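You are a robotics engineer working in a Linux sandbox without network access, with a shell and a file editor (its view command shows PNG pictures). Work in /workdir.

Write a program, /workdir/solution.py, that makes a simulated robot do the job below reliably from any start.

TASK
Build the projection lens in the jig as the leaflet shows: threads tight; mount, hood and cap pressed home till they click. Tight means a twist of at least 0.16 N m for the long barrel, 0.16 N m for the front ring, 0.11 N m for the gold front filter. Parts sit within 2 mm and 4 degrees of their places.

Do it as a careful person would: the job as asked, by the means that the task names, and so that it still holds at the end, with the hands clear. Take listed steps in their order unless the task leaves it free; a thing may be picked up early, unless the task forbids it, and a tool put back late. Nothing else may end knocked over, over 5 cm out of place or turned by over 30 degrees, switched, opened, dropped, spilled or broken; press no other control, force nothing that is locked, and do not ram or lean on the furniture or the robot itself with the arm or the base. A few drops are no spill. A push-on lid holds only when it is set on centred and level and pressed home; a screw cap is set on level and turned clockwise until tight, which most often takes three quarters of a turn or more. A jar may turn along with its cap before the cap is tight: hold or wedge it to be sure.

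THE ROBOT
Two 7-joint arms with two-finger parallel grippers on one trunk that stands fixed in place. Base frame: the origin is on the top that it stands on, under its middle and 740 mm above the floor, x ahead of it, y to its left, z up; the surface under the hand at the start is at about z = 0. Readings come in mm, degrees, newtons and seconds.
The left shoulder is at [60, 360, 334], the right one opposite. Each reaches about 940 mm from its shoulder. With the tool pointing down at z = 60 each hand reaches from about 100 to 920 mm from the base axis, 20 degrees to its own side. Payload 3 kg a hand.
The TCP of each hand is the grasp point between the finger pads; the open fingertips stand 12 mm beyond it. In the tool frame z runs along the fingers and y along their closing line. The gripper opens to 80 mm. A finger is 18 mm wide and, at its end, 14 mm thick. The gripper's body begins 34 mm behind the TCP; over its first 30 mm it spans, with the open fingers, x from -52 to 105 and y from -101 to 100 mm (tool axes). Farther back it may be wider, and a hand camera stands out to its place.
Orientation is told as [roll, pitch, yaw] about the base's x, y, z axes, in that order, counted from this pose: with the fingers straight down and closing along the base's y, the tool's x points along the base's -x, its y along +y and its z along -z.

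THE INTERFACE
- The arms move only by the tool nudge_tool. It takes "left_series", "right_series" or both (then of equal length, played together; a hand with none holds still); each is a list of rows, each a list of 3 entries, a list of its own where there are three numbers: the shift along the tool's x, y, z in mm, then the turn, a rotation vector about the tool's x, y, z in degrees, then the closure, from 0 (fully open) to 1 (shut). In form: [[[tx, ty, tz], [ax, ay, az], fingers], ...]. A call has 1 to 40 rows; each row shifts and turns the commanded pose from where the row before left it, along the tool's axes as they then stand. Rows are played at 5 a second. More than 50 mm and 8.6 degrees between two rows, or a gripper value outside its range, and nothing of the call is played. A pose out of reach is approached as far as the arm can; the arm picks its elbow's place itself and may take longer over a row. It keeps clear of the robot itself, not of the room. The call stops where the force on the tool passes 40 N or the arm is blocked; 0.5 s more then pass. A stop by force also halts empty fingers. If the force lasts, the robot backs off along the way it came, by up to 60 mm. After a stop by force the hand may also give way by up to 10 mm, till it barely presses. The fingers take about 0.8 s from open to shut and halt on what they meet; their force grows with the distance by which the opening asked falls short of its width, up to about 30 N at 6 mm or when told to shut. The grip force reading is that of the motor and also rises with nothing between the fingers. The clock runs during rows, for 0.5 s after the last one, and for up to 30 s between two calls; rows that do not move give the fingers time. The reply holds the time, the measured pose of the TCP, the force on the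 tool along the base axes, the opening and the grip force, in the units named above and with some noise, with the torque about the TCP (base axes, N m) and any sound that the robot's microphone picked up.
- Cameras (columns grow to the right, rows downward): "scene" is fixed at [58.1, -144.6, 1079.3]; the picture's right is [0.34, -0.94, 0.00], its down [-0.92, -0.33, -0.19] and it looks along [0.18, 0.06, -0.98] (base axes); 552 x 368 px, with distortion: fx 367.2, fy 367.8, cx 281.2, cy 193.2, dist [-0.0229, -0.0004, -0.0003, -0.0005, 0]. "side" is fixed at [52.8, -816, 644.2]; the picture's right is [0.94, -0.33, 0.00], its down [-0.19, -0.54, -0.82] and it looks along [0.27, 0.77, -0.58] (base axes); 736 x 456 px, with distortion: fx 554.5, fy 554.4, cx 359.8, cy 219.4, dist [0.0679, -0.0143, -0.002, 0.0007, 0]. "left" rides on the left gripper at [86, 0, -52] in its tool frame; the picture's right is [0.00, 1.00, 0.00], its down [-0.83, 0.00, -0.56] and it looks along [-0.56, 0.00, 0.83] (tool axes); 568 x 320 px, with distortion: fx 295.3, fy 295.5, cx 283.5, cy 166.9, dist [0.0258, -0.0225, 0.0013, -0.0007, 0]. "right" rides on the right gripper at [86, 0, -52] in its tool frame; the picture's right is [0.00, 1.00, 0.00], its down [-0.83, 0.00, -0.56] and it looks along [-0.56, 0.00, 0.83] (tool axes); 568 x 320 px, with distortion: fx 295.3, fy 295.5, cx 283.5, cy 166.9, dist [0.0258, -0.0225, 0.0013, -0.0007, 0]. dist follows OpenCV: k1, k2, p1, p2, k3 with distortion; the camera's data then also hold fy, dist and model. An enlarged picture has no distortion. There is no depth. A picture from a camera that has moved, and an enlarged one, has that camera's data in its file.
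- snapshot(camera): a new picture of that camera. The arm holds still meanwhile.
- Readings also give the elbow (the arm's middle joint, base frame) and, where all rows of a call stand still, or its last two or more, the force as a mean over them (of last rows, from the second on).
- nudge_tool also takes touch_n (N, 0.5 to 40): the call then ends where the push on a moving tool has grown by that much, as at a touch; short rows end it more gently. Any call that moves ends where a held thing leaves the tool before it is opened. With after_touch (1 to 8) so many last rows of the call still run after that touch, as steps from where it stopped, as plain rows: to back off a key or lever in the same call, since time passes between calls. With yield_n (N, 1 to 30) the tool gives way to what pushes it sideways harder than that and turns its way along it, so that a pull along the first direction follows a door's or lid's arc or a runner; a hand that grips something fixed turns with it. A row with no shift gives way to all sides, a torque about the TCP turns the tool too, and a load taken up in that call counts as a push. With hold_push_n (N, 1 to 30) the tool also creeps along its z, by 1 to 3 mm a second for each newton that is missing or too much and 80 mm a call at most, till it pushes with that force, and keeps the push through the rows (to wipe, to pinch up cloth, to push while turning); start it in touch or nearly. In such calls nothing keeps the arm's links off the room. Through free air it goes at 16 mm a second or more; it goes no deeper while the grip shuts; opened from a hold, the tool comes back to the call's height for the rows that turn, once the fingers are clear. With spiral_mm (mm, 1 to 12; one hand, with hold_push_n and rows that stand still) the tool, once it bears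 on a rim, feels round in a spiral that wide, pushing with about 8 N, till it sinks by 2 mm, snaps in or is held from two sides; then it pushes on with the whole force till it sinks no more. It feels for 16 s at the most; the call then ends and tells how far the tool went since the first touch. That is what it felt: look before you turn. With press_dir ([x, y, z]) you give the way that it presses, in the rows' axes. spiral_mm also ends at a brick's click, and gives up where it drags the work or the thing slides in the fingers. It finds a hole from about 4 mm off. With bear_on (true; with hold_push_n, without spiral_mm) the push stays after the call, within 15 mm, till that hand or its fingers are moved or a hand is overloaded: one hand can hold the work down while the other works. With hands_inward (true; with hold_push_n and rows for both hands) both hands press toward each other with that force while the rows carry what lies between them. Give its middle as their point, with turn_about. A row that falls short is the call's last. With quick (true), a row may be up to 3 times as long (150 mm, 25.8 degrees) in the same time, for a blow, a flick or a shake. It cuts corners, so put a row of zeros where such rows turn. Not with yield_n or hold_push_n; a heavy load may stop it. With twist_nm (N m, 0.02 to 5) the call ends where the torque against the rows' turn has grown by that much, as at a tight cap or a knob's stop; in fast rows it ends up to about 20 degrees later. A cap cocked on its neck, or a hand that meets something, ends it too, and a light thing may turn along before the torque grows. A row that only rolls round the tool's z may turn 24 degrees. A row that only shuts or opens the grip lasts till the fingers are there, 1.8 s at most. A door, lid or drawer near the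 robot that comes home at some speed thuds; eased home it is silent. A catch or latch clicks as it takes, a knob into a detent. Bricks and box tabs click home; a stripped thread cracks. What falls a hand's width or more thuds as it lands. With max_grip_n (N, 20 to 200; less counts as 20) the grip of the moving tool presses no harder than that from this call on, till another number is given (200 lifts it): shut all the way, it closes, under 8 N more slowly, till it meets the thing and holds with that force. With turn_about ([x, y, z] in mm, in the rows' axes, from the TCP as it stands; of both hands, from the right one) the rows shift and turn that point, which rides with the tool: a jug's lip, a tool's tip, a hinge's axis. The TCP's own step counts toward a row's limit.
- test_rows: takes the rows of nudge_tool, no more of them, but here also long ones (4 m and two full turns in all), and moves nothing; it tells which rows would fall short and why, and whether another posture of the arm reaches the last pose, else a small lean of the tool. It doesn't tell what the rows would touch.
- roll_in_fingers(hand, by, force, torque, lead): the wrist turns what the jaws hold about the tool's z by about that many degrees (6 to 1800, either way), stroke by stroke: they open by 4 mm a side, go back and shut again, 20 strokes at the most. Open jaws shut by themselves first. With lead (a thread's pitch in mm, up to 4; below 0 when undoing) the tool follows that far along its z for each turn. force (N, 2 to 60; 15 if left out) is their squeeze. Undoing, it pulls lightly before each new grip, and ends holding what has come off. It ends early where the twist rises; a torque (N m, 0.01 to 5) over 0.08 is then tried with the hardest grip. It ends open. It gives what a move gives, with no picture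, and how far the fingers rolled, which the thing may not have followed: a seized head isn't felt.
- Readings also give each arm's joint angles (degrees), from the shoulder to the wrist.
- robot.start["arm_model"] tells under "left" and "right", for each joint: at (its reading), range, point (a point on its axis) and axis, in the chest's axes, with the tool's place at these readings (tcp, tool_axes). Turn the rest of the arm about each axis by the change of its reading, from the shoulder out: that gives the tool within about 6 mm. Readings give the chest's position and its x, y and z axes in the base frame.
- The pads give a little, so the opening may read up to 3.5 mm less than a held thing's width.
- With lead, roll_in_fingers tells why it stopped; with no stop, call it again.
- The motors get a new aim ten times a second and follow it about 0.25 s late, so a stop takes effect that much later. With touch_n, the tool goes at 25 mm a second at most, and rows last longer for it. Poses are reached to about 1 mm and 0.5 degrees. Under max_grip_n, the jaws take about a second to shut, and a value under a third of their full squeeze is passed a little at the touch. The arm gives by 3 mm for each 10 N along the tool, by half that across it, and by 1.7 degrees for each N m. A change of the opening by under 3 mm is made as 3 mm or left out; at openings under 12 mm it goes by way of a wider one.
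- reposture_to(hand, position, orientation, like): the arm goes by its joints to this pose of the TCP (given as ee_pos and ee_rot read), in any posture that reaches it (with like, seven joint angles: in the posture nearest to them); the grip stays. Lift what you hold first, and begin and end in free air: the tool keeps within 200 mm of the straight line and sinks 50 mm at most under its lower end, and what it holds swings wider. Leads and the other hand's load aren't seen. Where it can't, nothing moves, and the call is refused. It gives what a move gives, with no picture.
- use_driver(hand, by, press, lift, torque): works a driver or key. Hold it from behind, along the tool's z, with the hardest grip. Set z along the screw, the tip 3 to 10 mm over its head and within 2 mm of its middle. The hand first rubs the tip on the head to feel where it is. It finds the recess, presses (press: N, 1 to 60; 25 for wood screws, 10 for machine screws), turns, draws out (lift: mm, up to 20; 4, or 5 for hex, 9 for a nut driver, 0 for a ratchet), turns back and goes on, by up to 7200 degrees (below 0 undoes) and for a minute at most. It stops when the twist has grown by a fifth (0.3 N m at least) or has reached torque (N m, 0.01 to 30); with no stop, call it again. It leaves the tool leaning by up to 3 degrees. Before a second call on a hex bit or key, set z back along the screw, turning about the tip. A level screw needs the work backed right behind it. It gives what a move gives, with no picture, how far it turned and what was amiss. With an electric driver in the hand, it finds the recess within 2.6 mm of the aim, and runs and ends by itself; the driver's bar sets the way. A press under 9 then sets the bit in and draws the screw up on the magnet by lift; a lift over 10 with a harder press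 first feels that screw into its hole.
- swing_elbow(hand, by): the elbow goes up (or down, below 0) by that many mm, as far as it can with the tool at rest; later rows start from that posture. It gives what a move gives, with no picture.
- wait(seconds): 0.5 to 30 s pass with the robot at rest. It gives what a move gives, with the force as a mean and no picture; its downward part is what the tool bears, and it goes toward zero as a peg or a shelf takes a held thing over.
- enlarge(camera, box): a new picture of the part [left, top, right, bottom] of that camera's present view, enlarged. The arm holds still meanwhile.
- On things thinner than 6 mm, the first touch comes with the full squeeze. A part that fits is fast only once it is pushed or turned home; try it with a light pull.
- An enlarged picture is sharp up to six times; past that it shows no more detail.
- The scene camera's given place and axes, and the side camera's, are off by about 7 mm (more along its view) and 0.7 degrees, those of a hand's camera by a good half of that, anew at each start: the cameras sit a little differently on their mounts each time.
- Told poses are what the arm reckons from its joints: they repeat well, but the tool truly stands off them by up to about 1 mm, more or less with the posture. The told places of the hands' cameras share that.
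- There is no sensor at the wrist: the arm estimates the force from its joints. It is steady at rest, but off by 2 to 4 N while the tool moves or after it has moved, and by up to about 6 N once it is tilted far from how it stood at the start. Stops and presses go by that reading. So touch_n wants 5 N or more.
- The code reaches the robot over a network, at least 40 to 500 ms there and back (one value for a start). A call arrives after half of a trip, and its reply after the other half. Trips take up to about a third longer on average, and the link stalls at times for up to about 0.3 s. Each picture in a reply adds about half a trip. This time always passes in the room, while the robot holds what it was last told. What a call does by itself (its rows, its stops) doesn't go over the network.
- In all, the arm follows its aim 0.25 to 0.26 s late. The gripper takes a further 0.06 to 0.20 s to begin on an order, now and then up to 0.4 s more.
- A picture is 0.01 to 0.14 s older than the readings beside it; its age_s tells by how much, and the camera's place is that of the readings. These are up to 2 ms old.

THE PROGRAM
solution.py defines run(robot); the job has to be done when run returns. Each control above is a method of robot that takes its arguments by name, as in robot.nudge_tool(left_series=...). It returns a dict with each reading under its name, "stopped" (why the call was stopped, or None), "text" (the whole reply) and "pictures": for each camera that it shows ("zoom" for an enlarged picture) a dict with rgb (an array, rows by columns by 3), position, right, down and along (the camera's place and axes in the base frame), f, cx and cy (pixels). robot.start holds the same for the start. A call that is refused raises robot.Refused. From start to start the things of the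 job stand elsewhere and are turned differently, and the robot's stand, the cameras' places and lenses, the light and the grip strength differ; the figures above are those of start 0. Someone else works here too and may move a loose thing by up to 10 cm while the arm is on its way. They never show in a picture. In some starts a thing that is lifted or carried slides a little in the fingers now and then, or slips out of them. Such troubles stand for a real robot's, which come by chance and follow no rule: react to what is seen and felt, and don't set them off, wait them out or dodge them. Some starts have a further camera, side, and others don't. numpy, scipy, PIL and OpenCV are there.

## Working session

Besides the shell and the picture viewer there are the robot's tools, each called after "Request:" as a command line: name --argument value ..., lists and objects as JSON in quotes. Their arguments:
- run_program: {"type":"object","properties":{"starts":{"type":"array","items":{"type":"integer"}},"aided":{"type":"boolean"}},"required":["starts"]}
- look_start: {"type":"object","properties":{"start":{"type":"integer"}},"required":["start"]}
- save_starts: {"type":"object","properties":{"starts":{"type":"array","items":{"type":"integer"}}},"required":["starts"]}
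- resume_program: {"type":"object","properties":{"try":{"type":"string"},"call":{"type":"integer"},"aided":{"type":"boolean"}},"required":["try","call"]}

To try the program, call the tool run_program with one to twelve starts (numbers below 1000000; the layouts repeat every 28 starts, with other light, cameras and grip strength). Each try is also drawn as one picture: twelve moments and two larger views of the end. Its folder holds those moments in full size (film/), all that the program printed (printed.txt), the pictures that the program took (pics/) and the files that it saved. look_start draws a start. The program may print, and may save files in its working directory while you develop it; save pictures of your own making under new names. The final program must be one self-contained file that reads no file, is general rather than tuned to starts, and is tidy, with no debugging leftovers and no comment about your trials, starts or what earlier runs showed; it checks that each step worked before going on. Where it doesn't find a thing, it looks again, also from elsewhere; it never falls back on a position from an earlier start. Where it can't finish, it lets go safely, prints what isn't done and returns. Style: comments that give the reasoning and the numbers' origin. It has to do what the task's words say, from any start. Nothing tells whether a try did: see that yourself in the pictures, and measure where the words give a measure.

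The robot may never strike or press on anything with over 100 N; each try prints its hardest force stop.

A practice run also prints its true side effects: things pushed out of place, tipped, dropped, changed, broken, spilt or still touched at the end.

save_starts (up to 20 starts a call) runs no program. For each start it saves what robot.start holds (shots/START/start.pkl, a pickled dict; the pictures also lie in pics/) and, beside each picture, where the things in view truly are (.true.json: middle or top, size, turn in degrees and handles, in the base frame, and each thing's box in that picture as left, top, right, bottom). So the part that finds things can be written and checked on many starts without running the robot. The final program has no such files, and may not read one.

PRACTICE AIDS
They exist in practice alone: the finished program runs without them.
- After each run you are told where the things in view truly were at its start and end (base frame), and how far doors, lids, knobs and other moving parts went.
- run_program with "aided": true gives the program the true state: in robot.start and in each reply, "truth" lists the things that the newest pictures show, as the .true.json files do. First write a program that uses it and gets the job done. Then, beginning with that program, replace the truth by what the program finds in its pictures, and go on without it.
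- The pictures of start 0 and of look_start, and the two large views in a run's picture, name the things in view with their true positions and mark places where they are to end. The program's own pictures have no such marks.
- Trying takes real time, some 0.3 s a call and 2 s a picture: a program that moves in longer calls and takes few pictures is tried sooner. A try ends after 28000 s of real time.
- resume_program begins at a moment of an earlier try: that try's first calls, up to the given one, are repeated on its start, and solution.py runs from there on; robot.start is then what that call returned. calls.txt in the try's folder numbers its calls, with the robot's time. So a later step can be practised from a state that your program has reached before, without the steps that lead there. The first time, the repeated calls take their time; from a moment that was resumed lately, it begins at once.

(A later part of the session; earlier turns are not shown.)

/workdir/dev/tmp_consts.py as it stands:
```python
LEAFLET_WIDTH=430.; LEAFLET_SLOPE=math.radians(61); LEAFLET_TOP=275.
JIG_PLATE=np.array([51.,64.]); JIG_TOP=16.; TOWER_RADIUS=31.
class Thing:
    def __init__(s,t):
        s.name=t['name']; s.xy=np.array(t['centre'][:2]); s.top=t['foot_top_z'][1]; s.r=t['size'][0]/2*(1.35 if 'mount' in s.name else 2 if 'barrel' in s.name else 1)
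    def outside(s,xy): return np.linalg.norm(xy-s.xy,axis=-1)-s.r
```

```bash
cd /workdir; cat dev/p5_job.py
```

```text
# --------------------------------------------------------------------------- the job

PARK = (500.0, 480.0, 350.0)                    # left hand; the right one mirrors y
# x, y and lean of the left hand's views from z = 330. Mirrored, they cover the table as far as the hands reach.
VIEWS = ((540, 330, 20), (420, 400, 36), (300, 140, 40), (470, 40, 25))
MORE_VIEWS = ((600, 250, 15), (540, 500, 22), (300, 520, 42), (300, 60, 45))
# Distance from the TCP, yaw inward from the arm's bearing, and lean of the views that calibrate a camera on the jig.
JIG_VIEWS = ((150, -45, 0), (62, -90, 0), (62, 0, 0), (120, 0, 25), (62, 90, 0), (120, 110, 25), (150, 135, 0), (62, 180, 0))
GAP = 16.0                                      # the open jaws are so much wider than the part
TIGHT = 0.24                                    # half as much again as asked; at about 0.3 the mount's catch lets go
STAND_UP_LEAN = 45.0                            # half of the quarter turn, so that the palm clears the table at both ends


class Hold:
    """A part in a hand."""

    def __init__(self, arm, thing):
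        self.arm, self.part = arm, thing.part
        self.yaw, self.lean = thing.pose[3] - arm.aim[3], round(arm.aim[4])
        self.foot = (thing.pose[:3] - arm.at) @ arm.axes * [1, 0, 1]        # closing has centred it between the fingers
        self.points = (thing.hull() - thing.pose[:3]) @ arm.axes + self.foot

    def pose(self, foot, yaw):
        """The hand's pose that puts the part's foot there."""
        pose = np.r_[foot, yaw, self.lean]
        return shifted(pose, -tool_axes(pose) @ self.foot)

    def stand_up(self):
        """From now on, poses hold the barrel upright on its flange."""
        flange = [-BARREL.height / 2, 0, LYING_BARREL.grip + BARREL.height / 2 * math.sin(math.radians(BARREL_DIP))]
        self.foot = self.foot + flange @ tool_axes([0, 0, 0, 0, self.lean])
        self.part, self.lean = BARREL, self.lean - 90 - BARREL_DIP


def grasps(thing, arm):
    """Grasps on a thing, each with the cost of the extra handling that it brings. Close to an arm's base a hand
    has to lean; the part is then moved to a free place and taken anew from straight above."""
    part, found = thing.part, []
    if part is LYING_BARREL:
        for turn, lean in itertools.product((0, 180), (0, 25, STAND_UP_LEAN, 52, -20)):
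            yaw = thing.pose[3] + turn
            # A leaning palm has to hang over the barrel's end.
            place = thing.pose[:2] + 30 * np.sign(lean) * unit(yaw)
            found.append((0 if (turn, lean) == (0, STAND_UP_LEAN) else 60 + abs(lean), np.r_[place, thing.pose[2] + part.grip, yaw, lean]))
    else:
        for yaw, lean in itertools.product(range(0, 360, 15), (0, 25, 35, 45, 52, -12, -24)):
            corner = TIP * math.cos(math.radians(lean)) + 9 * abs(math.sin(math.radians(lean)))    # the fingers' lowest edge
            found.append((60 * (lean != 0) + abs(lean), np.r_[thing.pose[:2], thing.pose[2] + part.grip + corner - TIP, yaw, lean]))
    for cost, pose in found:
        pose[3], wound = arm.yaw_near(pose[:2], pose[3])
        wrist = np.linalg.norm(backed(pose, 207)[:2] - arm.base)
        if 255 < wrist < 810:
            yield cost + 0.06 * wound + 0.2 * max(0, 290 - wrist, wrist - 700), pose


def look_back(part):
    """How far the hand stands back from a grasp for the camera to see the whole part."""
    return 75.0 if part is LYING_BARREL else part.height - part.grip + 40


class Job:
    def __init__(self, robot):
        self.robot = Listener(robot)
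        self.arms = [Arm(self.robot, name) for name in ("left", "right")]
        self.room = Room()
        self.working = None         # the arm that is not parked
        self.hold = None
        self.placed = []            # the parts in the jig
        self.done = 0               # how many of them are fastened and checked
        self.drift = np.zeros(2)    # how far the top of the lens stands off the jig's middle
        self.tries = 0

    # ----------------------------------------------------------------------- moving

    def route(self, arm, goal, then=(), without=()):
        """A clear way to the goal, from which the arm also reaches the poses that follow; or None."""
        def room(poses):
            return self.room.clearance(arm, poses, arm.width, self.hold and self.hold.points, without)
        need = min(10.0, room([arm.aim, goal]) - 1)
        for way in arm.ways(arm.aim, goal):
            if room(densified([arm.aim, *way], 15, 10)) > need:
                short = arm.falls_short([*way, *then])
                if not short:
                    return way
                if short[0] >= len(way) - 1:        # it is the goal itself, so no other way will do
                    break
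        return None

    def move(self, arm, *poses, step=40.0):
        arrived = arm.line(*poses, step=step)
        self.check_hold()
        if not arrived:
            raise Mishap(f"the {arm.name} arm was stopped: {arm.reply['stopped'] or 'out of reach'}")

    def travel(self, arm, goal, without=()):
        way = self.route(arm, goal, without=without)
        if way is None:
            raise Mishap(f"there is no clear way for the {arm.name} arm")
        self.move(arm, *way)

    def park(self, arm):
        goal = np.array([PARK[0], PARK[1] * arm.side, PARK[2], 0, 0])
        way = self.room.jig is not None and self.route(arm, goal)
        self.move(arm, *(way or [raised(arm.aim, max(arm.aim[2], 340)), goal]))

    def use(self, arm):
        """One arm works at a time; the other waits high at its own side."""
        if self.working not in (None, arm):
            self.park(self.working)
        self.working = arm

    # ----------------------------------------------------------------------- looking

    def overviews(self, views):
        """Takes each hand through these views, and yields the arm and its picture at each."""
        tower = [] if self.room.jig is None else [np.vstack([circle(TOWER_RADIUS, z, 16)[0] + self.room.jig[:3]
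                                                            for z in (0, self.room.tower)])]
        for arm in sorted(self.arms, key=lambda arm: arm is not self.working):
            self.use(arm)
            self.park(arm)
            for x, y, lean in views:
                self.move(arm, np.array([x, y * arm.side, 330.0, 0, lean]))
                yield arm, photo(arm, screens=tower)

    def set_up(self):
        """Find the table, the leaflet and the jig, and calibrate both cameras on the jig."""
        for arm in self.arms:
            self.park(arm)
        pictures = []
        for views in (VIEWS, MORE_VIEWS):
            pictures += [picture for _, picture in self.overviews(views)]
            self.room.table, self.room.leaflet, self.room.jig = furniture(pictures)
            if self.room.jig is not None:
                break
        else:
            raise Trouble("the jig is not to be seen")
        for arm in reversed(self.arms):
            self.use(arm)
            self.calibrate(arm)
        self.room.jig = np.mean([arm.jig for arm in self.arms], 0)

    def calibrate(self, arm):
        middle, pictures = self.room.jig[:3] + [0, 0, FRAME_TOP], []
        for extra in (0, -25):
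            for distance, turn, lean in JIG_VIEWS:
                pose = backed(np.r_[middle, bearing(middle[:2] - arm.base) - arm.side * (turn + extra), lean], distance)
                way = self.room.clearance(arm, pose, arm.width) > 10 and self.route(arm, pose)
                if way:
                    self.move(arm, *way)
                    pictures.append(photo(arm, middle, 60))
            lens, jig, error = calibrate(pictures, self.room.jig)
            if error < 0.3:
                arm.lens, arm.jig = lens, jig
                return
        raise Trouble(f"the {arm.name} camera's views of the jig do not agree")

    def survey(self):
        """Find the parts that are still loose."""
        wanted, sightings = STEPS[len(self.placed):], []
        self.room.things = []
        for views in (VIEWS, MORE_VIEWS):
            for arm, picture in self.overviews(views):
                for xy, half in blobs(picture):
                    # The robot's own mast stands at the origin.
                    if half < 42 and np.linalg.norm(xy) > 60 and self.room.distance(np.r_[xy, 0]) > 0:
                        sightings.append((photo(arm, np.r_[xy, 15], 58), xy, half))
            things = identify(sightings, wanted)
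            if sum(thing.part is not None for thing in things) == len(wanted):
                break
        self.room.things = things

    def inspect(self, arm, part, foot):
        """Look at a part on top of the lens. Tells how far it stands off the jig's middle if its foot is at that
        height. The camera looks at about 50 degrees, so a part that stands too high seems as far off."""
        place = np.r_[arm.jig[:2] + self.drift, arm.jig[2] + foot]
        self.move(arm, np.r_[arm.aim[:2], place[2] + part.height + 40, arm.aim[3], 0])
        picture = photo(arm, place + [0, 0, part.height], 1.5 * part.radius)
        pose, score = fit(picture, part, np.r_[place, arm.jig[3]], 8, 6)
        return pose[:2] - arm.jig[:2], score

    # ----------------------------------------------------------------------- taking and setting down

    def check_hold(self):
        if self.hold and abs(self.hold.arm.width - self.hold.part.width) > 2.5:
            name, self.hold = self.hold.part.name, None
            raise Mishap(f"the {name} is no longer in the hand")

    def room_for(self, arm, thing, grasp):
        poses = [backed(grasp, mm) for mm in np.linspace(0, look_back(thing.part), 4)]
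        return self.room.clearance(arm, poses, min(80, thing.part.width + GAP), without=[thing])

    def approach(self, thing):
        """Choose the best grasp that an arm can get to, and go to where the camera sees the thing from there."""
        options = []
        for arm in self.arms:
            for cost, grasp in grasps(thing, arm):
                room = self.room_for(arm, thing, grasp)
                if room > 2:
                    # Each new try comes from another side, in case a glint or a neighbour spoilt the last.
                    other_side = 6 * math.cos(math.radians(grasp[3] + 100 * self.tries)) * (self.tries > 0)
                    options.append((cost + 3 * max(0, 14 - room) + 3 * (arm is not self.working) + other_side, arm, grasp))
        for _, arm, grasp in sorted(options, key=lambda option: option[0])[:60]:
            self.use(arm)
            arm.opening = min(80, thing.part.width + GAP)
            way = self.route(arm, backed(grasp, look_back(thing.part)), [grasp])
            # Close by the robot's own body, a pose that passed the test may still be missed by a few mm.
            if way and arm.line(*way, step=40):
                return arm, grasp
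        raise Trouble(f"neither hand can get at the {thing.part.name}")

    def take(self, thing):
        """Look at the thing again from close by, then grip it and lift it."""
        arm, grasp = self.approach(thing)
        part, before = thing.part, np.r_[thing.pose[:2], arm.jig[2], thing.pose[3]]
        picture = photo(arm, before[:3] + [0, 0, part.grip], 60 if part is LYING_BARREL else 1.7 * part.radius)
        pose, score = fit(picture, part, before, 10, 8)
        if score < 0.4:
            raise Mishap(f"the {part.name} is not where it was seen")
        turn = pose[3] - before[3] if part is LYING_BARREL else 0
        grasp = np.r_[pose[:3] + about_z(turn) @ (grasp[:3] - thing.pose[:3]), grasp[3] + turn, grasp[4]]
        thing.pose = pose
        self.move(arm, backed(grasp, look_back(part) - 12))
        if arm.feel(grasp, 2.5):
            self.move(arm, backed(arm.aim, 40))
            raise Mishap(f"the hand met something on its way to the {part.name}")
        arm.grip(0)
        if abs(arm.width - part.width) > 1.5:
            width = arm.width
            self.let_go(arm, part)
            raise Mishap(f"the jaws closed to {width} mm, which is not the {part.name}")
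        self.room.things.remove(thing)
        self.hold = Hold(arm, thing)
        self.move(arm, shifted(arm.aim, [0, 0, 30]), step=15)

    def let_go(self, arm, part):
        self.hold = None
        arm.grip(part.width + GAP)
        self.move(arm, backed(arm.aim, look_back(part)), step=20)

    def set_down(self):
        """Put the held part on the nearest free place from which it can be taken without further moves."""
        hold, arm = self.hold, self.hold.arm
        low, high = self.room.table + [[100, 100], [-100, -100]]
        places = np.stack(np.meshgrid(np.arange(low[0], high[0], 25), np.arange(low[1], high[1], 25)), -1).reshape(-1, 2)
        reach = np.linalg.norm(places - arm.base, axis=1)
        places = places[(330 < reach) & (reach < 620) & (self.room.distance(np.c_[places, 0 * reach]) > 60)]
        for xy in sorted(places, key=lambda xy: np.linalg.norm(xy - arm.at[:2])):
            for turn in (0, 45, -45, 90, -90, 135):
                pose = hold.pose(np.r_[xy, arm.jig[2]], bearing(xy - arm.base) - arm.side * turn)
                thing, above = Thing(hold.part, np.r_[xy, arm.jig[2], pose[3] + hold.yaw]), shifted(pose, [0, 0, 25])
                if (self.room.clearance(arm, [backed(pose, look_back(hold.part)), above, pose], 80, hold.points) > 12
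                        and any(cost < 12 and self.room_for(arm, thing, grasp) > 12 for cost, grasp in grasps(thing, arm))):
                    way = self.route(arm, above, [pose])
                    if way:
                        self.move(arm, *way)
                        if not arm.feel(shifted(pose, [0, 0, 7]), 2.0):
                            arm.feel(shifted(pose, [0, 0, -3]), 1.0)
                        self.check_hold()
                        self.let_go(arm, hold.part)
                        self.room.things.append(thing)
                        return
        raise Trouble(f"there is no free place for the {hold.part.name}")

    def fetch(self, part):
        """Ends with the part upright in a hand that points straight down."""
        for _ in range(5):
            found = [thing for thing in self.room.things if thing.part and thing.part.name == part.name]
            if not found:
                raise Mishap(f"the {part.name} is not to be seen")
            self.take(min(found, key=lambda thing: np.linalg.norm(thing.pose[:2] - self.working.at[:2])))
            hold = self.hold
            if hold.part is not LYING_BARREL and hold.lean == 0:
                return
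            if hold.part is LYING_BARREL and hold.lean == STAND_UP_LEAN and abs(wrap(hold.yaw)) < 10:
                hold.stand_up()
            self.set_down()
        raise Mishap(f"the {part.name} could not be taken from above")

    # ----------------------------------------------------------------------- putting on

    def lower(self, part):
        """Lower the held part into its place. It is twisted to and fro on the way: sliding friction then leaves
        it free to find its way in. The last stroke is clockwise, so that it never works against a thread."""
        hold, arm = self.hold, self.hold.arm
        rest, top = arm.jig[2] + part.seat + part.travel, arm.jig[2] + max(self.room.tower, FRAME_TOP)
        # The palm must stay above the barrel, so the narrow rings are let go on it and slide the rest of the way.
        lowest = max(rest - 3, top - 28 - part.grip)
        yaw, swing, stroke = bearing(arm.jig[:2] - arm.base) - 45 * arm.side - 48, 96, 12
        if part is MOUNT:
            yaw, swing, stroke = yaw + wrap(arm.jig[3] - hold.yaw - yaw, 90) - 1.5, 3, 1

        def descent(xy, start):
            return [hold.pose(np.r_[xy, z], yaw + swing * abs(wrap(i, 2 * stroke)) / stroke)
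                    for i, z in enumerate(np.arange(lowest, start + 0.5))][::-1]

        # The cells have about 0.7 mm of play in each other; using some of it keeps the stack from leaning.
        pull = 0.5 / max(0.5, np.linalg.norm(self.drift)) if part.joint == "stack" or part is BARREL else 0
        xy = middle = arm.jig[:2] + (1 - pull) * self.drift
        start, reached, others = top + 4, math.inf, [1.8 * unit(angle) for angle in (0, 180, 90, 270)]
        self.travel(arm, shifted(descent(xy, start)[0], [0, 0, 14]))
        while True:
            poses = descent(xy, start)
            self.move(arm, poses[0], step=8)
            touched = not arm.play(poses[1:], touch_n=TOUCH)
            self.check_hold()
            foot = arm.at + arm.axes @ hold.foot
            if not touched or foot[2] < rest + 1.5:
                return
            if foot[2] < reached - 0.3:         # a chamfer has steered the hand toward the hole; go on from there
                xy, start, reached = foot[:2], foot[2], foot[2]
            elif others:
                self.move(arm, shifted(arm.aim, [0, 0, 3]))
                xy, start = middle + others.pop(), foot[2] + 3
            else:
                self.move(arm, hold.pose(np.r_[foot[:2], top + 18], arm.aim[3]), step=5)
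                raise Mishap(f"the {part.name} catches {foot[2] - rest:.1f} mm above its place")

    def put_on(self, part):
        self.fetch(part)
        arm = self.hold.arm
        self.lower(part)
        self.hold = None
        arm.grip(part.width + GAP)
        self.placed.append(part)
        top = BARREL if part.joint == "slide" else part
        foot = top.seat + (part.travel if top is part else 0)
        self.room.tower = foot + top.height
        off, score = self.inspect(arm, top, foot)
        if score < 0.4 or np.linalg.norm(off - self.drift) > 2.5:
            raise Trouble(f"the {part.name} is not seated")
        self.drift = off * (part is not MOUNT)

    # ----------------------------------------------------------------------- fastening

    def over_lens(self, arm, z):
        return np.r_[arm.jig[:2] + self.drift, arm.jig[2] + z, arm.aim[3], 0]

    def screw(self, arm, part):
        """Run the part down its thread with a light grip, then tighten it until it no longer follows."""
        self.move(arm, self.over_lens(arm, part.seat + part.travel + part.grip), step=15)
        for _ in range(3):
            if arm.roll(360 * (part.travel / PITCH + 1), 6, 0.15)[1]:
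                break
        firm = 0
        for _ in range(6):
            arm.grip(part.width + GAP)
            self.move(arm, self.over_lens(arm, part.seat + part.grip))
            turned, met = arm.roll(120, 15, TIGHT)
            firm = firm + 1 if met and turned < 30 else 0
            if firm == 2:
                break
        arm.grip(part.width + GAP)
        if firm < 2:
            raise Trouble(f"the {part.name} does not come tight")

    def press(self, arm, start, limit):
        """Press straight down from that pose, step by step, until a catch clicks or the force is at the limit."""
        clicks, idle = self.robot.clicks, arm.force[2]
        # Under load the arm yields outward too, by about an eighth of what it yields upward.
        way = np.r_[-0.12 * unit(bearing(start[:2] - arm.base)), -1]
        for depth in np.arange(1.3, 20, 1.3):
            if not arm.play([shifted(start, depth * way)]) or self.robot.clicks > clicks or arm.force[2] - idle > limit:
                break
        self.move(arm, shifted(start, [0, 0, min(0.0, arm.at[2] - start[2])]), step=4)

    def click(self, arm, part):
        """Press on the part's rim with both fingertips."""
        wanted = sum(other.joint == "click" for other in self.placed)
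        top = part.seat + part.travel + part.height + TIP
        for _ in range(3):
            if self.robot.clicks >= wanted:
                return
            self.move(arm, self.over_lens(arm, top + 8))
            arm.grip(2 * part.radius - 17)
            self.move(arm, self.over_lens(arm, top + 1), step=5)
            self.press(arm, arm.aim, 33)
            self.move(arm, self.over_lens(arm, top + 8))
            arm.grip(part.width + GAP)
        if self.robot.clicks < wanted:
            raise Trouble(f"the {part.name} does not click")

    def relatch(self, arm):
        """A twist or a sideways load can spring the mount's catch. It only takes again once the mount has been
        lifted by 3 mm, and its pocket is 5 mm deep."""
        wanted = sum(part.joint == "click" for part in self.placed)
        handle = [part for part in self.placed if part.joint == "screw" or part is HOOD][-1]
        grip = handle.seat + max(handle.grip, handle.height * (handle is BARREL))
        for _ in range(6):
            if self.robot.clicks >= wanted:
                return
            self.move(arm, self.over_lens(arm, grip), step=15)
            arm.grip(0)
            start, z = arm.aim, arm.at[2]
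            for lift in range(2, 8):
                arm.play([shifted(start, [0, 0, lift])])
                if arm.at[2] - z > 3:
                    break
            self.press(arm, shifted(start, [0, 0, 2]), 25)
            arm.grip(handle.width + GAP)
        if self.robot.clicks < wanted:
            raise Trouble("the mount does not click back into the jig")

    def fasten(self, part):
        arm = self.working
        if part.joint == "screw":
            self.screw(arm, part)
        elif part.joint == "click":
            self.click(arm, part)
        if BARREL in self.placed:
            self.relatch(arm)
        if part.travel:
            self.room.tower = part.seat + part.height
            off, score = self.inspect(arm, part, part.seat)
            if score < 0.4 or np.linalg.norm(off) > 2.5:
                raise Trouble(f"the {part.name} is not home")
            self.drift = off * (part is not MOUNT)

    # ----------------------------------------------------------------------- the whole

    def build(self):
        self.set_up()
        self.survey()
        for part in STEPS:
            for self.tries in range(6):
                try:
                    self.put_on(part)
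                    break
                except Mishap as mishap:
                    print(f"{mishap}; looking again")
                    if self.hold:
                        self.set_down()
                    self.survey()
            else:
                raise Trouble(f"the {part.name} could not be put on")
            self.fasten(part)
            self.done += 1

    def withdraw(self):
        if self.hold:
            self.set_down()
        if self.working:
            self.park(self.working)


def run(robot):
    job = Job(robot)
    for stage in (job.build, job.withdraw):
        try:
            stage()
        except (Trouble, robot.Refused) as trouble:
            print(f"Stopped: {trouble}.")
    left = [part.name for part in STEPS[job.done:]]
    print("Not done: " + ", ".join(left) + "." if left else "The lens is built.")
```

```bash
cd /workdir; cat dev/p3_vision.py dev/p4_survey.py
```

```text
# --------------------------------------------------------------------------- pictures

# The hand camera by its data sheet. This only serves for aiming; each picture brings its own figures.
CAMERA_SIZE, CAMERA_CENTRE, CAMERA_F = np.array([568.0, 320.0]), np.array([283.5, 166.9]), 295.3


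class Picture:
    """An enlarged picture (these have no distortion) and the camera that took it."""

    def __init__(self, data, lens, screens=()):
        self.rgb = data["rgb"].astype(np.float32)
        self.size = np.array(self.rgb.shape[1::-1])
        self.f, self.centre = data["f"], np.array([data["cx"], data["cy"]])
        self.told_place = np.array(data["position"], float)
        self.told_axes = Rotation.from_matrix(np.array([data["right"], data["down"], data["along"]], float).T).as_matrix()
        self.slopes = {}
        self.correct(lens)
        self.clear = np.ones(self.rgb.shape[:2], np.uint8)      # where nothing screens the view
        for screen in screens:
            cv2.fillConvexPoly(self.clear, cv2.convexHull(self.pixel(screen).astype(np.int32)), 0)

    def correct(self, lens):
        """lens: the camera's shift (mm) and turn (degrees) from its told place, in its own axes."""
        self.place = self.told_place + self.told_axes @ lens[:3]
        self.axes = self.told_axes @ Rotation.from_rotvec(lens[3:], degrees=True).as_matrix()

    def pixel(self, points):
        q = (np.asarray(points, float) - self.place) @ self.axes
        return self.centre + self.f * q[..., :2] / np.maximum(q[..., 2:], 1.0)

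    def on_plane(self, pixels, z):
        flat = (np.asarray(pixels, float) - self.centre) / self.f
        ray = np.concatenate([flat, np.ones(flat.shape[:-1] + (1,))], -1) @ self.axes.T
        return self.place + ray * (z - self.place[2]) / np.minimum(ray[..., 2:], -1e-3)

    def scale(self, point):
        """Pixels per mm at that point."""
        return self.f / max(1.0, (np.asarray(point) - self.place) @ self.axes[:, 2])

    def shows(self, pixels):
        """Which of these pixels lie in the picture and are not screened."""
        inside = np.clip(pixels, 2, self.size - 3)
        return (inside == pixels).all(-1) & (self.clear[inside[..., 1].astype(int), inside[..., 0].astype(int)] > 0)

    def sample(self, pixels, image=None):
        image = self.rgb if image is None else image
        flat = pixels.reshape(-1, 2).astype(np.float32)
        rows = np.resize(flat, (math.ceil(len(flat) / 1024), 1024, 2))
        values = cv2.remap(image, rows, None, cv2.INTER_LINEAR, borderMode=cv2.BORDER_REPLICATE)
        return values.reshape(-1, *image.shape[2:])[:len(flat)].reshape(pixels.shape[:-1] + image.shape[2:])

    def tone(self):
        """Colours on a log scale, on which shade and colour cast only add a constant."""
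        return np.log(cv2.GaussianBlur(self.rgb, (0, 0), 0.8) + 12)

    def mat(self):
        """Which pixels have about the hue of the blue mat. It is the commonest bluish hue in any view of the table."""
        hue = self.tone[..., [0, 2]] - self.tone[..., [1]]
        bluish = hue[..., 1] - hue[..., 0] > 0.22
        return np.linalg.norm(hue - np.median(hue[bluish], 0), axis=-1) < 0.12 if bluish.any() else bluish

    def foreign(self):
        """How unlike the mat around it each pixel is, in hue or brightness. Above 1 it is not the mat."""
        weight = cv2.GaussianBlur(self.mat.astype(np.float32), (0, 0), 14)
        off = self.tone - cv2.GaussianBlur(self.tone * self.mat[..., None], (0, 0), 14) / (weight[..., None] + 1e-6)
        bright = off.mean(-1)
        unlike = np.hypot(np.linalg.norm(off - bright[..., None], axis=-1) / 0.11, bright / 0.55)
        return np.where(weight > 0.03, np.minimum(unlike, 3), 3).astype(np.float32)

    def mat_tone(self):
        return np.median(self.tone[self.mat], 0) if self.mat.any() else np.zeros(3)

    def colour(self, points):
        """The colour at these points, in the terms of the table of parts; NaN where they are not seen."""
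        pixels = self.pixel(points)
        tone = self.sample(pixels, self.tone) - self.mat_tone
        colour = np.concatenate([tone.mean(-1, keepdims=True), tone[..., [0, 2]] - tone[..., [1]]], -1)
        return np.where(self.shows(pixels)[..., None], colour, np.nan)

    def slope(self, points, tangents, blur):
        """Change of each colour across the edges through these points; zero outside the picture. It is taken
        on a log scale, so that shade and colour cast matter little, and times the blur, so that a step reads
        alike at any blur."""
        if blur not in self.slopes:
            smooth = cv2.GaussianBlur(np.log(self.rgb + 25), (0, 0), blur)
            self.slopes[blur] = [cv2.Sobel(smooth, cv2.CV_32F, *order) * (blur / 8) for order in ((1, 0), (0, 1))]
        pixels = self.pixel(points)
        along = self.pixel(points + 0.1 * tangents) - pixels
        along /= np.linalg.norm(along, axis=-1, keepdims=True) + 1e-9
        across, down = (self.sample(pixels, image) for image in self.slopes[blur])
        return (across * along[..., 1:] - down * along[..., :1]) * self.shows(pixels)[..., None]

    def edge(self, points, tangents, blur):
        """From 0 toward 1: how clearly an edge runs there. It levels off, so that no glint outweighs a faint rim."""
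        strength = np.linalg.norm(self.slope(points, tangents, blur), axis=-1)
        return strength / (strength + 0.04)


def photo(arm, around=None, half=None, screens=()):
    """A picture from the hand's camera: its whole view, or enlarged to show half mm round a point.
    screens: the points of solids that may stand in the way, besides the fingers."""
    middle, reach = CAMERA_SIZE / 2, CAMERA_SIZE / 2
    if around is not None:
        seen = Rotation.from_euler("y", CAMERA_TILT, degrees=True).apply((around - arm.at) @ arm.axes - CAMERA_AT)
        reach = reach * np.clip(half * CAMERA_F / seen[2] / reach[1], 1 / 6, 1)        # no more detail past six times
        middle = np.clip(CAMERA_CENTRE + CAMERA_F * np.array([seen[1], -seen[0]]) / seen[2], reach, CAMERA_SIZE - reach)
    reply = arm.robot.enlarge(camera=arm.name, box=[int(edge) for edge in (*(middle - reach), *(middle + reach))])
    fingers = (arm.at + finger_points(arm.width) @ arm.axes.T).reshape(2, -1, 3)
    return Picture(reply["pictures"]["zoom"], arm.lens, [*fingers, *screens])


def climb(score, start, steps, spans=1, rounds=8):
    """The best parameters near start, on a lattice of these steps that reaches so many of them either way.
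    score takes many sets of parameters at once."""
    spans = np.broadcast_to(spans, len(start)).astype(int) * (np.array(steps) != 0)
    moves = np.stack(np.meshgrid(*(np.arange(-span, span + 1) for span in spans)), -1).reshape(-1, len(start))
    moves = moves[np.argsort(np.linalg.norm(moves, axis=1))] * steps
    for _ in range(rounds):
        scores = score(start + moves)
        start = start + moves[scores.argmax()]
        if scores.argmax() == 0:
            break
    return start, scores.max()


def circle(radius, z, count):
    """Points and tangents of a circle around the z axis."""
    angle = np.arange(count) * 2 * math.pi / count
    out = np.stack([np.cos(angle), np.sin(angle), 0 * angle], 1)
    return radius * out + [0, 0, z], np.cross([0, 0, 1.0], out)


def square(half, z, count):
    """Points and tangents on the four sides of a square, short of its corners, and their outward normals."""
    out = np.repeat([[1.0, 0, 0], [0, 1, 0], [-1, 0, 0], [0, -1, 0]], count, 0)
    tangents = np.cross([0, 0, 1.0], out)
    return half * (out + np.tile(np.linspace(-0.8, 0.8, count), 4)[:, None] * tangents) + [0, 0, z], tangents, out


# --------------------------------------------------------------------------- fitting shapes to a picture

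def carried(points, poses):
    """Points of a shape at each of many poses (x, y, z, yaw)."""
    return points @ about_z(poses[:, 3]).transpose(0, 2, 1) + poses[:, None, :3]


def edge_score(picture, points, tangents, blur):
    def score(poses):
        return picture.edge(carried(points, poses), carried(tangents, poses * [0, 0, 0, 1]), blur).mean(1)
    return score


def unlikeness(colours, wanted):
    """0 for the wanted colour, 1 for another or none. Brightness counts less, since metal and shade vary it."""
    off = np.linalg.norm((colours - wanted) / [1.3, 0.45, 0.45], axis=-1)
    return np.minimum(np.nan_to_num(off, nan=1.0), 1.0)


def outline(part, eye):
    """The edges that a camera sees on a part; eye is the camera's place in the part's own axes."""
    if part is LYING_BARREL:
        half, axis = BARREL.height / 2, np.array([0, 0, part.grip])
        facing = math.atan2(eye[2] - axis[2], eye[1])
        grazing = math.acos(min(1.0, TUBE_RADIUS / math.hypot(eye[1], eye[2] - axis[2])))
        along, arc = np.linspace(FLANGE_LENGTH - half, half, 24), facing + np.linspace(-1.1, 1.1, 16)
        pieces = [(along, TUBE_RADIUS, np.full(24, facing + side * grazing), True) for side in (-1, 1)]
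        pieces += [(np.full(16, at), radius, arc, False) for at, radius in
                   ((-half, BARREL.radius), (half - BAND_LENGTH, TUBE_RADIUS), (half, TUBE_RADIUS))]
        dip = Rotation.from_euler("y", BARREL_DIP, degrees=True).as_matrix()
        points = np.vstack([np.c_[at, r * np.cos(angle), r * np.sin(angle)] for at, r, angle, _ in pieces])
        tangents = np.vstack([np.tile([1.0, 0, 0], (len(at), 1)) if straight else np.c_[0 * at, -np.sin(angle), np.cos(angle)]
                              for at, _, angle, straight in pieces])
        return points @ dip.T + axis, tangents @ dip.T
    shapes = [circle(radius, z, 48) for radius, z in part.rims]
    if part is MOUNT:
        shapes.append(square(MOUNT_HALF, MOUNT_PLATE, 24)[:2])
    elif part.height > 25:          # the near side of its foot tells a tall part from a lower, wider one
        points, tangents = circle(part.radius, 0.7, 144)
        near = points[:, :2] @ eye[:2] > part.radius * max(part.radius, 0.5 * np.linalg.norm(eye[:2]))
        shapes.append((points[near], tangents[near]))
    return tuple(map(np.vstack, zip(*shapes)))


def patches(part):
    """Points on a part's faces, and their colours."""
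    if part is LYING_BARREL:
        def strip(alongs):
            return np.array([(u, v, part.grip + math.sqrt(TUBE_RADIUS ** 2 - v * v)) for u in alongs for v in (-14, -7, 0, 7, 14)])
        return [(strip((-42, -30, -18)), BLACK), (strip((0, 15, 29)), BLACK), (strip((39, 44)), SILVER)]
    return [(circle(radius, z, 24)[0], colour) for radius, z, colour in part.paint]


def fit(picture, part, near, reach, turn=180.0):
    """The pose (x, y, z, yaw) of a part, at most reach mm and turn degrees from near, and how clear its edges are."""
    pose = np.array(near, float)
    turns = part is LYING_BARREL or part is MOUNT
    if part is LYING_BARREL and turn > 10:
        # Edges alone cannot tell its ends apart; the black tube and the silver band can.
        def painted(poses):
            return -sum(unlikeness(picture.colour(carried(points, poses)), colour).mean(1) for points, colour in patches(part))
        pose = climb(painted, pose, (5, 5, 0, 10), (reach // 5, reach // 5, 0, turn // 10), rounds=1)[0]
        reach = turn = 6
    points, tangents = outline(part, (picture.place - pose[:3]) @ about_z(pose[3]))
    blur = round(min(4.0, max(1.0, 0.8 * picture.scale(pose[:3]))))
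    rough = edge_score(picture, points[::2], tangents[::2], blur)
    pose = climb(rough, pose, (1.3, 1.3, 0, 0), math.ceil(reach / 1.3), rounds=1)[0]
    if turns:
        pose = climb(rough, pose, (1, 1, 0, 2), (1, 1, 0, math.ceil(min(turn, 45) / 2)), rounds=2)[0]
    for blur, step in ((max(1.0, blur / 2), 0.45), (1.0, 0.15), (1.0, 0.06)):
        pose, score = climb(edge_score(picture, points, tangents, blur), pose, np.array([1, 1, 0, 2 * turns]) * step)
    return pose, score


def misfit(picture, part, pose, score):
    """How badly a fitted part agrees with the picture, by its edges and its colours. A true one has well under 1."""
    colours = [unlikeness(picture.colour(carried(points, pose[None])[0]), colour) for points, colour in patches(part)]
    return (1 - score) + 1.5 * np.mean([np.median(off) for off in colours])


def fit_jig(picture, near, reach):
    """The jig's pose in this one picture, at most reach mm from near, from the rims of the pale frame round its pocket."""
    outer, inner = square(FRAME_OUTER, FRAME_TOP, 20), square(FRAME_INNER, FRAME_TOP, 20)
    points, tangents, walls = (np.vstack([a, sign * b]) for a, b, sign in zip(outer, inner, (1, -1, -1)))
    points[:, 2] = FRAME_TOP
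    # A wall that the camera sees may be lit or in shade. Only the rims that hide their walls are sure edges.
    sure = (((picture.place - near[:3]) @ about_z(near[3]) - points) * walls).sum(1) < 0

    def paler_inside(blur):
        def score(poses):
            step = picture.slope(carried(points[sure], poses), carried(tangents[sure], poses * [0, 0, 0, 1]), blur)[..., 0]
            return (step / (abs(step) + 0.04)).mean(1)
        return score

    pose = near
    if reach > 2:
        pose = climb(paler_inside(4), pose, (1.5, 1.5, 4, 3), (reach / 1.5, reach / 1.5, 3, 1), rounds=1)[0]
        pose = climb(paler_inside(4), pose, (1.2, 1.2, 1.8, 1.2))[0]
    for blur, step in ((2, 0.4), (1.2, 0.15), (1.2, 0.05)):
        pose, score = climb(paler_inside(blur), pose, np.array([1, 1, 1.5, 1]) * step)
    return pose, score


def calibrate(pictures, near):
    """How the camera sits on the hand (see Picture) and where the jig stands as this arm reckons, from views of
    the jig from several sides: only the true mounting makes them all agree. Also the remaining error, in mm."""
    def errors(guess, views):
        lens, jig, scale = guess[:6], guess[6:10], guess[10]
        found = [0.02 * lens[:3], 0.2 * lens[3:], [30 * scale]]        # all are known to be small
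        for picture, place, side in views:
            picture.correct(lens)
            off = (jig[:3] + [0, 0, FRAME_TOP] - picture.place) @ picture.axes - place * (1 + scale)
            ray = place / np.linalg.norm(place)
            found += [off - 0.6 * ray * (off @ ray), [0.7 * wrap(bearing(picture.axes @ side) - jig[3])]]  # depth is vaguer
        return np.concatenate(found)

    guess = np.r_[np.zeros(6), near, 0]
    for reach in (15, 2):           # the second round starts from the first one's result, which glints cannot lead astray
        for picture in pictures:
            picture.correct(guess[:6])
        fits = [(picture, *fit_jig(picture, guess[6:10], reach)) for picture in pictures]
        clear = max(0.4, 0.8 * max(score for _, _, score in fits))
        views = [(picture, (pose[:3] + [0, 0, FRAME_TOP] - picture.place) @ picture.axes, np.r_[unit(pose[3]), 0] @ picture.axes)
                 for picture, pose, score in fits if score > clear]
        if len(views) < 4:
            return np.zeros(6), near, math.inf
        best = least_squares(errors, guess, loss="soft_l1", f_scale=0.3, args=(views,))
        guess = best.x
    return guess[:6], guess[6:10], math.sqrt(np.mean(best.fun ** 2))


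# --------------------------------------------------------------------------- the table seen from above

STEP = 2.0                      # mm for each cell of the plan
PLAN = np.stack(np.meshgrid(np.arange(-100, 860, STEP), np.arange(-760, 761, STEP), indexing="ij"), -1)


def plan_of(picture, z):
    """Which cells of the plan, at that height, the picture shows, and which of them are not mat."""
    pixels = picture.pixel(np.dstack([PLAN, np.full(PLAN.shape[:2], z)]))
    seen = picture.shows(pixels)
    return seen, seen & (picture.sample(pixels, picture.foreign) > 1)


def on_plan(plan, xy):
    cells = np.clip(np.rint((xy - PLAN[0, 0]) / STEP).astype(int), 0, np.array(plan.shape) - 1)
    return plan[cells[..., 0], cells[..., 1]]


def blobs(picture):
    """Middle and half width of each patch that stands out from the mat and is seen whole."""
    seen, solid = plan_of(picture, 10.0)
    solid = cv2.morphologyEx(solid.astype(np.uint8), cv2.MORPH_CLOSE, np.ones((3, 3))) > 0
    holes = ndimage.label(~solid)[0]
    solid |= np.bincount(holes.ravel())[holes] * STEP ** 2 < 3000       # the mat shows through the rings
    depth = cv2.GaussianBlur(ndimage.distance_transform_edt(solid | ~seen) * STEP, (0, 0), 1.5)
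    in_view = ndimage.distance_transform_edt(seen) * STEP
    peaks = (depth == ndimage.maximum_filter(depth, 15)) & (depth > 8) & (depth < 70) & (in_view > depth + 6)
    found = []
    for half, xy in sorted(zip(depth[peaks], PLAN[peaks]), key=lambda peak: -peak[0]):
        # Much of the ground round a loose thing is mat; that rules out the leaflet and the robot's own body.
        around = on_plan(seen & ~solid, xy + circle(1.45 * half + 10, 0, 48)[0][:, :2])
        if around.mean() > 0.45 and all(np.linalg.norm(xy - other) > max(42, 1.3 * size) for other, size in found):
            found.append((xy, half))
    return found


def furniture(overviews):
    """The table's corners, the leaflet's foot (x, y, z, yaw) and the rough pose of the jig, or None for the jig."""
    seen, solid = np.sum([plan_of(picture, 0.0) for picture in overviews], 0)
    share = np.where(seen > 0, solid / np.maximum(seen, 1), 0.5)
    pieces = ndimage.label(ndimage.binary_opening(share < 0.4, iterations=3))[0]
    table = np.percentile(PLAN[pieces == np.bincount(pieces.ravel())[1:].argmax() + 1], (0.3, 99.7), axis=0)

    def contrast(inside, outside):
        return lambda poses: (on_plan(share, carried(inside, poses)[..., :2]).mean(1)
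                              - on_plan(share, carried(outside, poses)[..., :2]).mean(1))

    # The leaflet leans back, so only the strip at its foot lies where the plan shows it.
    foot = np.linspace(-1, 1, 41)[:, None] * [0, LEAFLET_WIDTH / 2 - 6, 0]
    ends = np.array([[x, side * (LEAFLET_WIDTH / 2 + y), 0] for x in (6, 14) for y in (8, 16, 30, 45) for side in (-1, 1)])
    edge = contrast(foot + [7, 0, 0], np.vstack([foot - [7, 0, 0], ends]))
    leaflet = climb(edge, np.array([table[1, 0] - 200, 0, 0, 0]), (8, 12, 0, 2.5), (18, 30, 0, 5), rounds=1)[0]
    leaflet = climb(edge, leaflet, (2, 2, 0, 0.5), 3)[0]

    large = [xy for picture in overviews for xy, half in blobs(picture) if 0.8 < half / JIG_PLATE[0] < 1.2]
    if not large:
        return table, leaflet, None
    rim = square(1, 0, 14)[0]
    plate = contrast(rim * np.r_[JIG_PLATE - 5, 0], rim * np.r_[JIG_PLATE + 5, 0])
    return table, leaflet, climb(plate, np.r_[np.median(large, 0), 0, 0], (3, 3, 0, 3), (5, 5, 0, 30), rounds=1)[0]


class Thing:
    """A loose part on the table, or, with no part, a patch that fits none and is only kept clear of."""

    def __init__(self, part, pose):
        self.part, self.pose = part, pose
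        self.top = part.height if part else LYING_BARREL.height

    def hull(self):
        """Points all round it."""
        if self.part is LYING_BARREL:
            points = box_points(np.array([-0.5, 0.5]) * BARREL.height, (-BARREL.radius, BARREL.radius), (0, self.top), 18)
        else:
            points = np.vstack([circle(self.part.radius, z, 16)[0] for z in np.linspace(0, self.top, 2 + int(self.top // 20))])
            if self.part is MOUNT:
                points = np.vstack([points, box_points((-MOUNT_HALF, MOUNT_HALF), (-MOUNT_HALF, MOUNT_HALF), (0, MOUNT_PLATE), 18)])
        return carried(points, self.pose[None])[0]

    def outside(self, xy):
        """How far these places lie outside its outline."""
        local = abs((xy - self.pose[:2]) @ about_z(self.pose[3])[:2, :2])
        if self.part is LYING_BARREL:
            return (local - [BARREL.height / 2, BARREL.radius]).max(-1)
        if self.part is MOUNT:
            return local.max(-1) - MOUNT_HALF
        return np.linalg.norm(local, axis=-1) - (self.part.radius if self.part else TOWER_RADIUS)


def identify(sightings, parts):
    """The things on the table. sightings: a close-up, the middle and the half width of each patch."""
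    shapes = {part.name: part for part in parts}.values()
    guesses = []
    for picture, xy, half in sightings:
        for part in itertools.chain(shapes, [LYING_BARREL] * (BARREL in parts)):
            if -9 < half - part.radius < 14:
                # A patch's middle is that of the outline, which lies at half the part's height.
                middle = picture.on_plane(picture.pixel([*xy, 10.0]), part.height / 2)
                pose, score = fit(picture, part, np.r_[middle[:2], 0, 0], 45 if part is LYING_BARREL else 14)
                guesses.append((misfit(picture, part, pose, score), Thing(part, pose)))
    things, wanted = [], [part.name for part in parts]
    for cost, thing in sorted(guesses, key=lambda guess: guess[0]):
        if cost < 1 and thing.part.name in wanted and all(other.outside(thing.pose[:2]) > 10 for other in things):
            things.append(thing)
            wanted.remove(thing.part.name)
    for _, xy, _ in sightings:
        if all(thing.outside(xy) > 0.6 * thing.top for thing in things):
            things.append(Thing(None, np.r_[xy, 0, 0]))
    return things
```

```bash
cd /workdir; cat dev/tail.py; cat dev/build.sh dev/brief.sh; cat dev/off.py; ls runs | tail -12; ls runs/043_start112
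```

```text
# ---- development only
import pickle, time, traceback
LOG = open('log.txt', 'w')
SHOTS = []
def fmt(x):
    if isinstance(x, np.ndarray): return str(np.round(x, 1).tolist())
    if isinstance(x, (float, np.floating)): return '%.2f' % x
    if isinstance(x, Part): return x.name + ('_' if x is LYING_BARREL else '')
    if isinstance(x, Arm): return x.name[0].upper()
    if isinstance(x, Thing): return '<%s %s>' % (fmt(x.part), fmt(x.pose))
    if isinstance(x, (tuple, list)): return '(' + ', '.join(fmt(y) for y in x) + ')'
    if isinstance(x, (Picture, Job)): return ''
    return str(x)
def log(*a): print(*[fmt(x) for x in a], file=LOG, flush=True)
STATE = dict(stage='', truth=None, n=0, t=0)
class Spy:
    def __init__(self, robot): self.r, self.start, self.Refused = robot, robot.start, robot.Refused
    def __getattr__(self, name):
        def call(**k):
            r = getattr(self.r, name)(**k); STATE['n'] += 1; STATE['t'] = r.get('time_s', STATE['t'])
            if name == 'enlarge':
                STATE['truth'] = r.get('truth'); STATE['data'] = r['pictures']['zoom']
                if r.get('heard'): log('      HEARD in enlarge', r['heard'])
            elif name == 'test_rows':
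                if 'every row is in reach' not in r['text']: log('      test:', r['text'][:110].replace('\n', ' '))
            else:
                h = k.get('hand') or ('left' if 'left_series' in k else 'right'); rows = k.get(h + '_series', [])
                opts = {a: b for a, b in k.items() if 'series' not in a and a != 'hand'}
                log('     #%d t%.0f' % (STATE['n'], STATE['t']), h[0], name[:4], len(rows), opts or '', np.array(r[h + '_ee_pos']), np.array(r[h + '_ee_rot']), 'F', np.array(r[h + '_ft_force']),
                    'T', r[h + '_torque'], 'w', r[h + '_grip_width'], r.get('fingers rolled', ''), 'HEARD ' + str(r['heard']) if r.get('heard') else '', (r['stopped'] or '')[:60], 'SHORT' if 'out of reach' in r['text'] else '')
            return r
        return call
def spy(owner, name, show=True):
    inner = getattr(owner, name)
    def outer(*a, **k):
        log('>', name, *a[1:]); old, STATE['stage'] = STATE['stage'], name
        try: out = inner(*a, **k)
        except Trouble as e: log('!!', name, e); raise
        finally: STATE['stage'] = old
        if out is not None: log('  <', name, out)
        if name == 'survey': log('  things', a[0].room.things)
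        if name == 'calibrate': log('  cal', np.round(a[1].lens, 2).tolist(), a[1].jig)
        if name == 'take': log('  hold', a[0].hold.foot, a[0].hold.yaw, a[0].hold.lean); inhand(a[0], 'lifted')
        if name == 'fasten': log('  clicks', a[0].robot.clicks)
        return out
    setattr(owner, name, outer)
for _n in ('set_up', 'calibrate', 'survey', 'inspect', 'approach', 'take', 'set_down', 'lower', 'put_on', 'screw', 'press', 'click', 'relatch', 'fasten', 'withdraw'): spy(Job, _n)
_photo = photo
def photo(arm, around=None, half=None, screens=(), tag=None):
    p = _photo(arm, around, half, screens); tag = tag or STATE['stage']
    if tag not in ('set_up', 'calibrate') and (tag != 'survey' or JOB[0].placed):
        SHOTS.append(dict(tag=tag, n=STATE['n'], arm=arm.name, data=STATE['data'], lens=arm.lens, jig=arm.jig, at=arm.at, axes=arm.axes, width=arm.width, truth=STATE['truth'], around=around,
                          placed=len(JOB[0].placed), foot=JOB[0].hold.foot if JOB[0].hold else None))
    if STATE['truth'] and around is not None and tag not in ('survey', 'calibrate'):
        t = min(STATE['truth'], key=lambda t: np.linalg.norm(np.array(t['centre']) - around))
        log('     truth', t['name'], t['centre'], t['foot_top_z'], 'yaw', t.get('yaw'), 'tilt', t.get('tilt'), 'rel', (np.array(t['centre']) - arm.at) @ arm.axes)
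    return p
_fit = fit
def fit(picture, part, near, reach, turn=180.0):
    pose, score = _fit(picture, part, near, reach, turn)
    if STATE['stage'] != 'survey': log('     fit', part, pose, score, 'misfit', misfit(picture, part, pose, score))
    return pose, score
def inhand(job, tag):
    if INHAND and job.hold: photo(job.hold.arm, job.hold.arm.at + job.hold.arm.axes @ [10, 0, 8], 40, tag=tag)
_travel = Job.travel
def travel(self, arm, goal, without=()):
    _travel(self, arm, goal, without); inhand(self, 'hover')
Job.travel = travel
JOB = []
_init = Job.__init__
def init(self, robot): _init(self, robot); JOB.append(self)
Job.__init__ = init
_run = run
def run(robot):
    try: _run(Spy(robot))
    except Exception: log(traceback.format_exc()); print(traceback.format_exc()[-700:])
    finally: pickle.dump(SHOTS, open('shots.pkl', 'wb')); print('calls', STATE['n'], 'time', STATE['t'])
INHAND = True
#!/bin/sh
# build.sh [extra files] -> solution.py
cd /workdir/dev; cat p0_head.py p1_parts.py p2_motion.py p3_vision.py p4_survey.py p5_job.py "$@" > ../solution.py; python3 -m py_compile ../solution.py; wc -l ../solution.py
#!/bin/sh
# brief.sh RUN : the log without plain calls
grep -v "test:\|things (" runs/$1/log.txt | grep -v '^     #' | grep -v "^> approach\|^> take\|^> fasten\|^> lower" | cut -c1-170
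import pickle,json,glob,numpy as np,cv2,sys,time,os
os.chdir('/workdir')
for f in ('p0_head.py','p1_parts.py' if os.path.exists('dev/p1_parts.py') else 'tmp_consts.py','p2_motion.py','p3_vision.py','p4_survey.py'): exec(compile(open('dev/'+f).read(),f,'exec'))
def load(s): return pickle.load(open(f'runs/039_start{s}/survey.pkl','rb'))
def pic(d,lens=np.zeros(6)): return Picture(d['data'],lens,d['fingers'])
def sheet(ims,cols,size=None,name='pics/a.png'):
    ims=[cv2.resize(np.ascontiguousarray(i).astype(np.uint8),size,interpolation=cv2.INTER_AREA) if size else i.astype(np.uint8) for i in ims]
    while len(ims)%cols: ims.append(ims[0]*0)
    cv2.imwrite(name,np.vstack([np.hstack(ims[i:i+cols]) for i in range(0,len(ims),cols)])[...,::-1])
np.set_printoptions(suppress=True,linewidth=200)
PART={p.name:p for p in STEPS}
def shots(run): return pickle.load(open(f'runs/{run}/shots.pkl','rb'))
def spic(d,extra=()):
    f=(d['at']+finger_points(d['width'])@d['axes'].T).reshape(2,-1,3)
    return Picture(d['data'],d['lens'],[*f,*extra])
def draw(p,part,pose,txt='',col=(255,0,0),im=None):
    im=p.rgb.astype(np.uint8).copy() if im is None else im
    for q in p.pixel(carried(outline(part,(p.place-pose[:3])@about_z(pose[3]))[0],pose[None])[0]): cv2.circle(im,tuple(map(int,np.rint(q))),1,col,-1)
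    cv2.putText(im,txt,(5,24),0,.8,(255,255,0),2); return im
040_start110
041_start110
041_start111
041_start112
042_start111
042_start113
042_start114
042_start115
043_start110
043_start111
043_start112
043_start114
calls.txt
film
film.png
log.txt
pics
printed.txt
shots.pkl
solution.py
```

```bash
cd /workdir; cat runs/043_start112/printed.txt; dev/brief.sh 043_start112 | grep -v "fit \|truth\|hold\|inspect" | head -90
```

```text
the hand met something on its way to the green cell; looking again
the hand met something on its way to the spacer ring; looking again
Stopped: the right arm was stopped: out of reach.
Stopped: the right arm was stopped: out of reach.
Not done: spacer ring, blue cell, long barrel, aperture ring, orange trim ring, focus ring, front ring, gold front filter, lens hood, white cap.
calls 1486 time 904.5
> set_up
> calibrate R
  cal (-5.87, 4.33, -1.39, 0.29, -0.01, 0.12) [391.2, -20.7, -0.1, 0.2]
> calibrate L
  cal (-2.23, 1.00, 2.69, 0.49, 0.03, 0.00) [390.2, -20.2, 0.2, 0.1]
> survey
> put_on square mount
  < approach (R, [334.6, 267.1, 19.0, 105.0, 0.0])
> click R square mount
> press R [391.3, -20.9, 44.1, 9.0, -0.1] 33
  clicks 1
> put_on gold cell
  < approach (L, [560.2, 285.0, 17.5, -60.0, 0.0])
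  clicks 1
> put_on spacer ring
  < approach (L, [448.1, 333.1, 17.5, -45.0, 0.0])
  clicks 1
> put_on red cell
  < approach (L, [255.4, 125.6, 17.5, -90.0, 0.0])
  clicks 1
> put_on aperture stop
  < approach (L, [425.0, 222.2, 17.5, -60.0, 0.0])
  clicks 1
> put_on green cell
  < approach (L, [423.0, 120.4, 17.5, -75.0, 0.0])
!! take the hand met something on its way to the green cell
!! put_on the hand met something on its way to the green cell
> survey
> put_on green cell
  < approach (R, [422.5, 121.2, 17.5, 105.0, 0.0])
  clicks 1
> put_on spacer ring
  < approach (R, [240.3, 338.2, 19.1, 135.0, -12.0])
> set_down
  < approach (R, [174.0, 247.0, 19.0, 120.0, -12.0])
> set_down
  < approach (R, [174.0, 247.0, 19.0, 120.0, -12.0])
> set_down
  < approach (R, [174.0, 247.0, 19.0, 120.0, -12.0])
!! take the hand met something on its way to the spacer ring
!! put_on the hand met something on its way to the spacer ring
> survey
!! survey the right arm was stopped: out of reach
> withdraw
!! withdraw the right arm was stopped: out of reach
```

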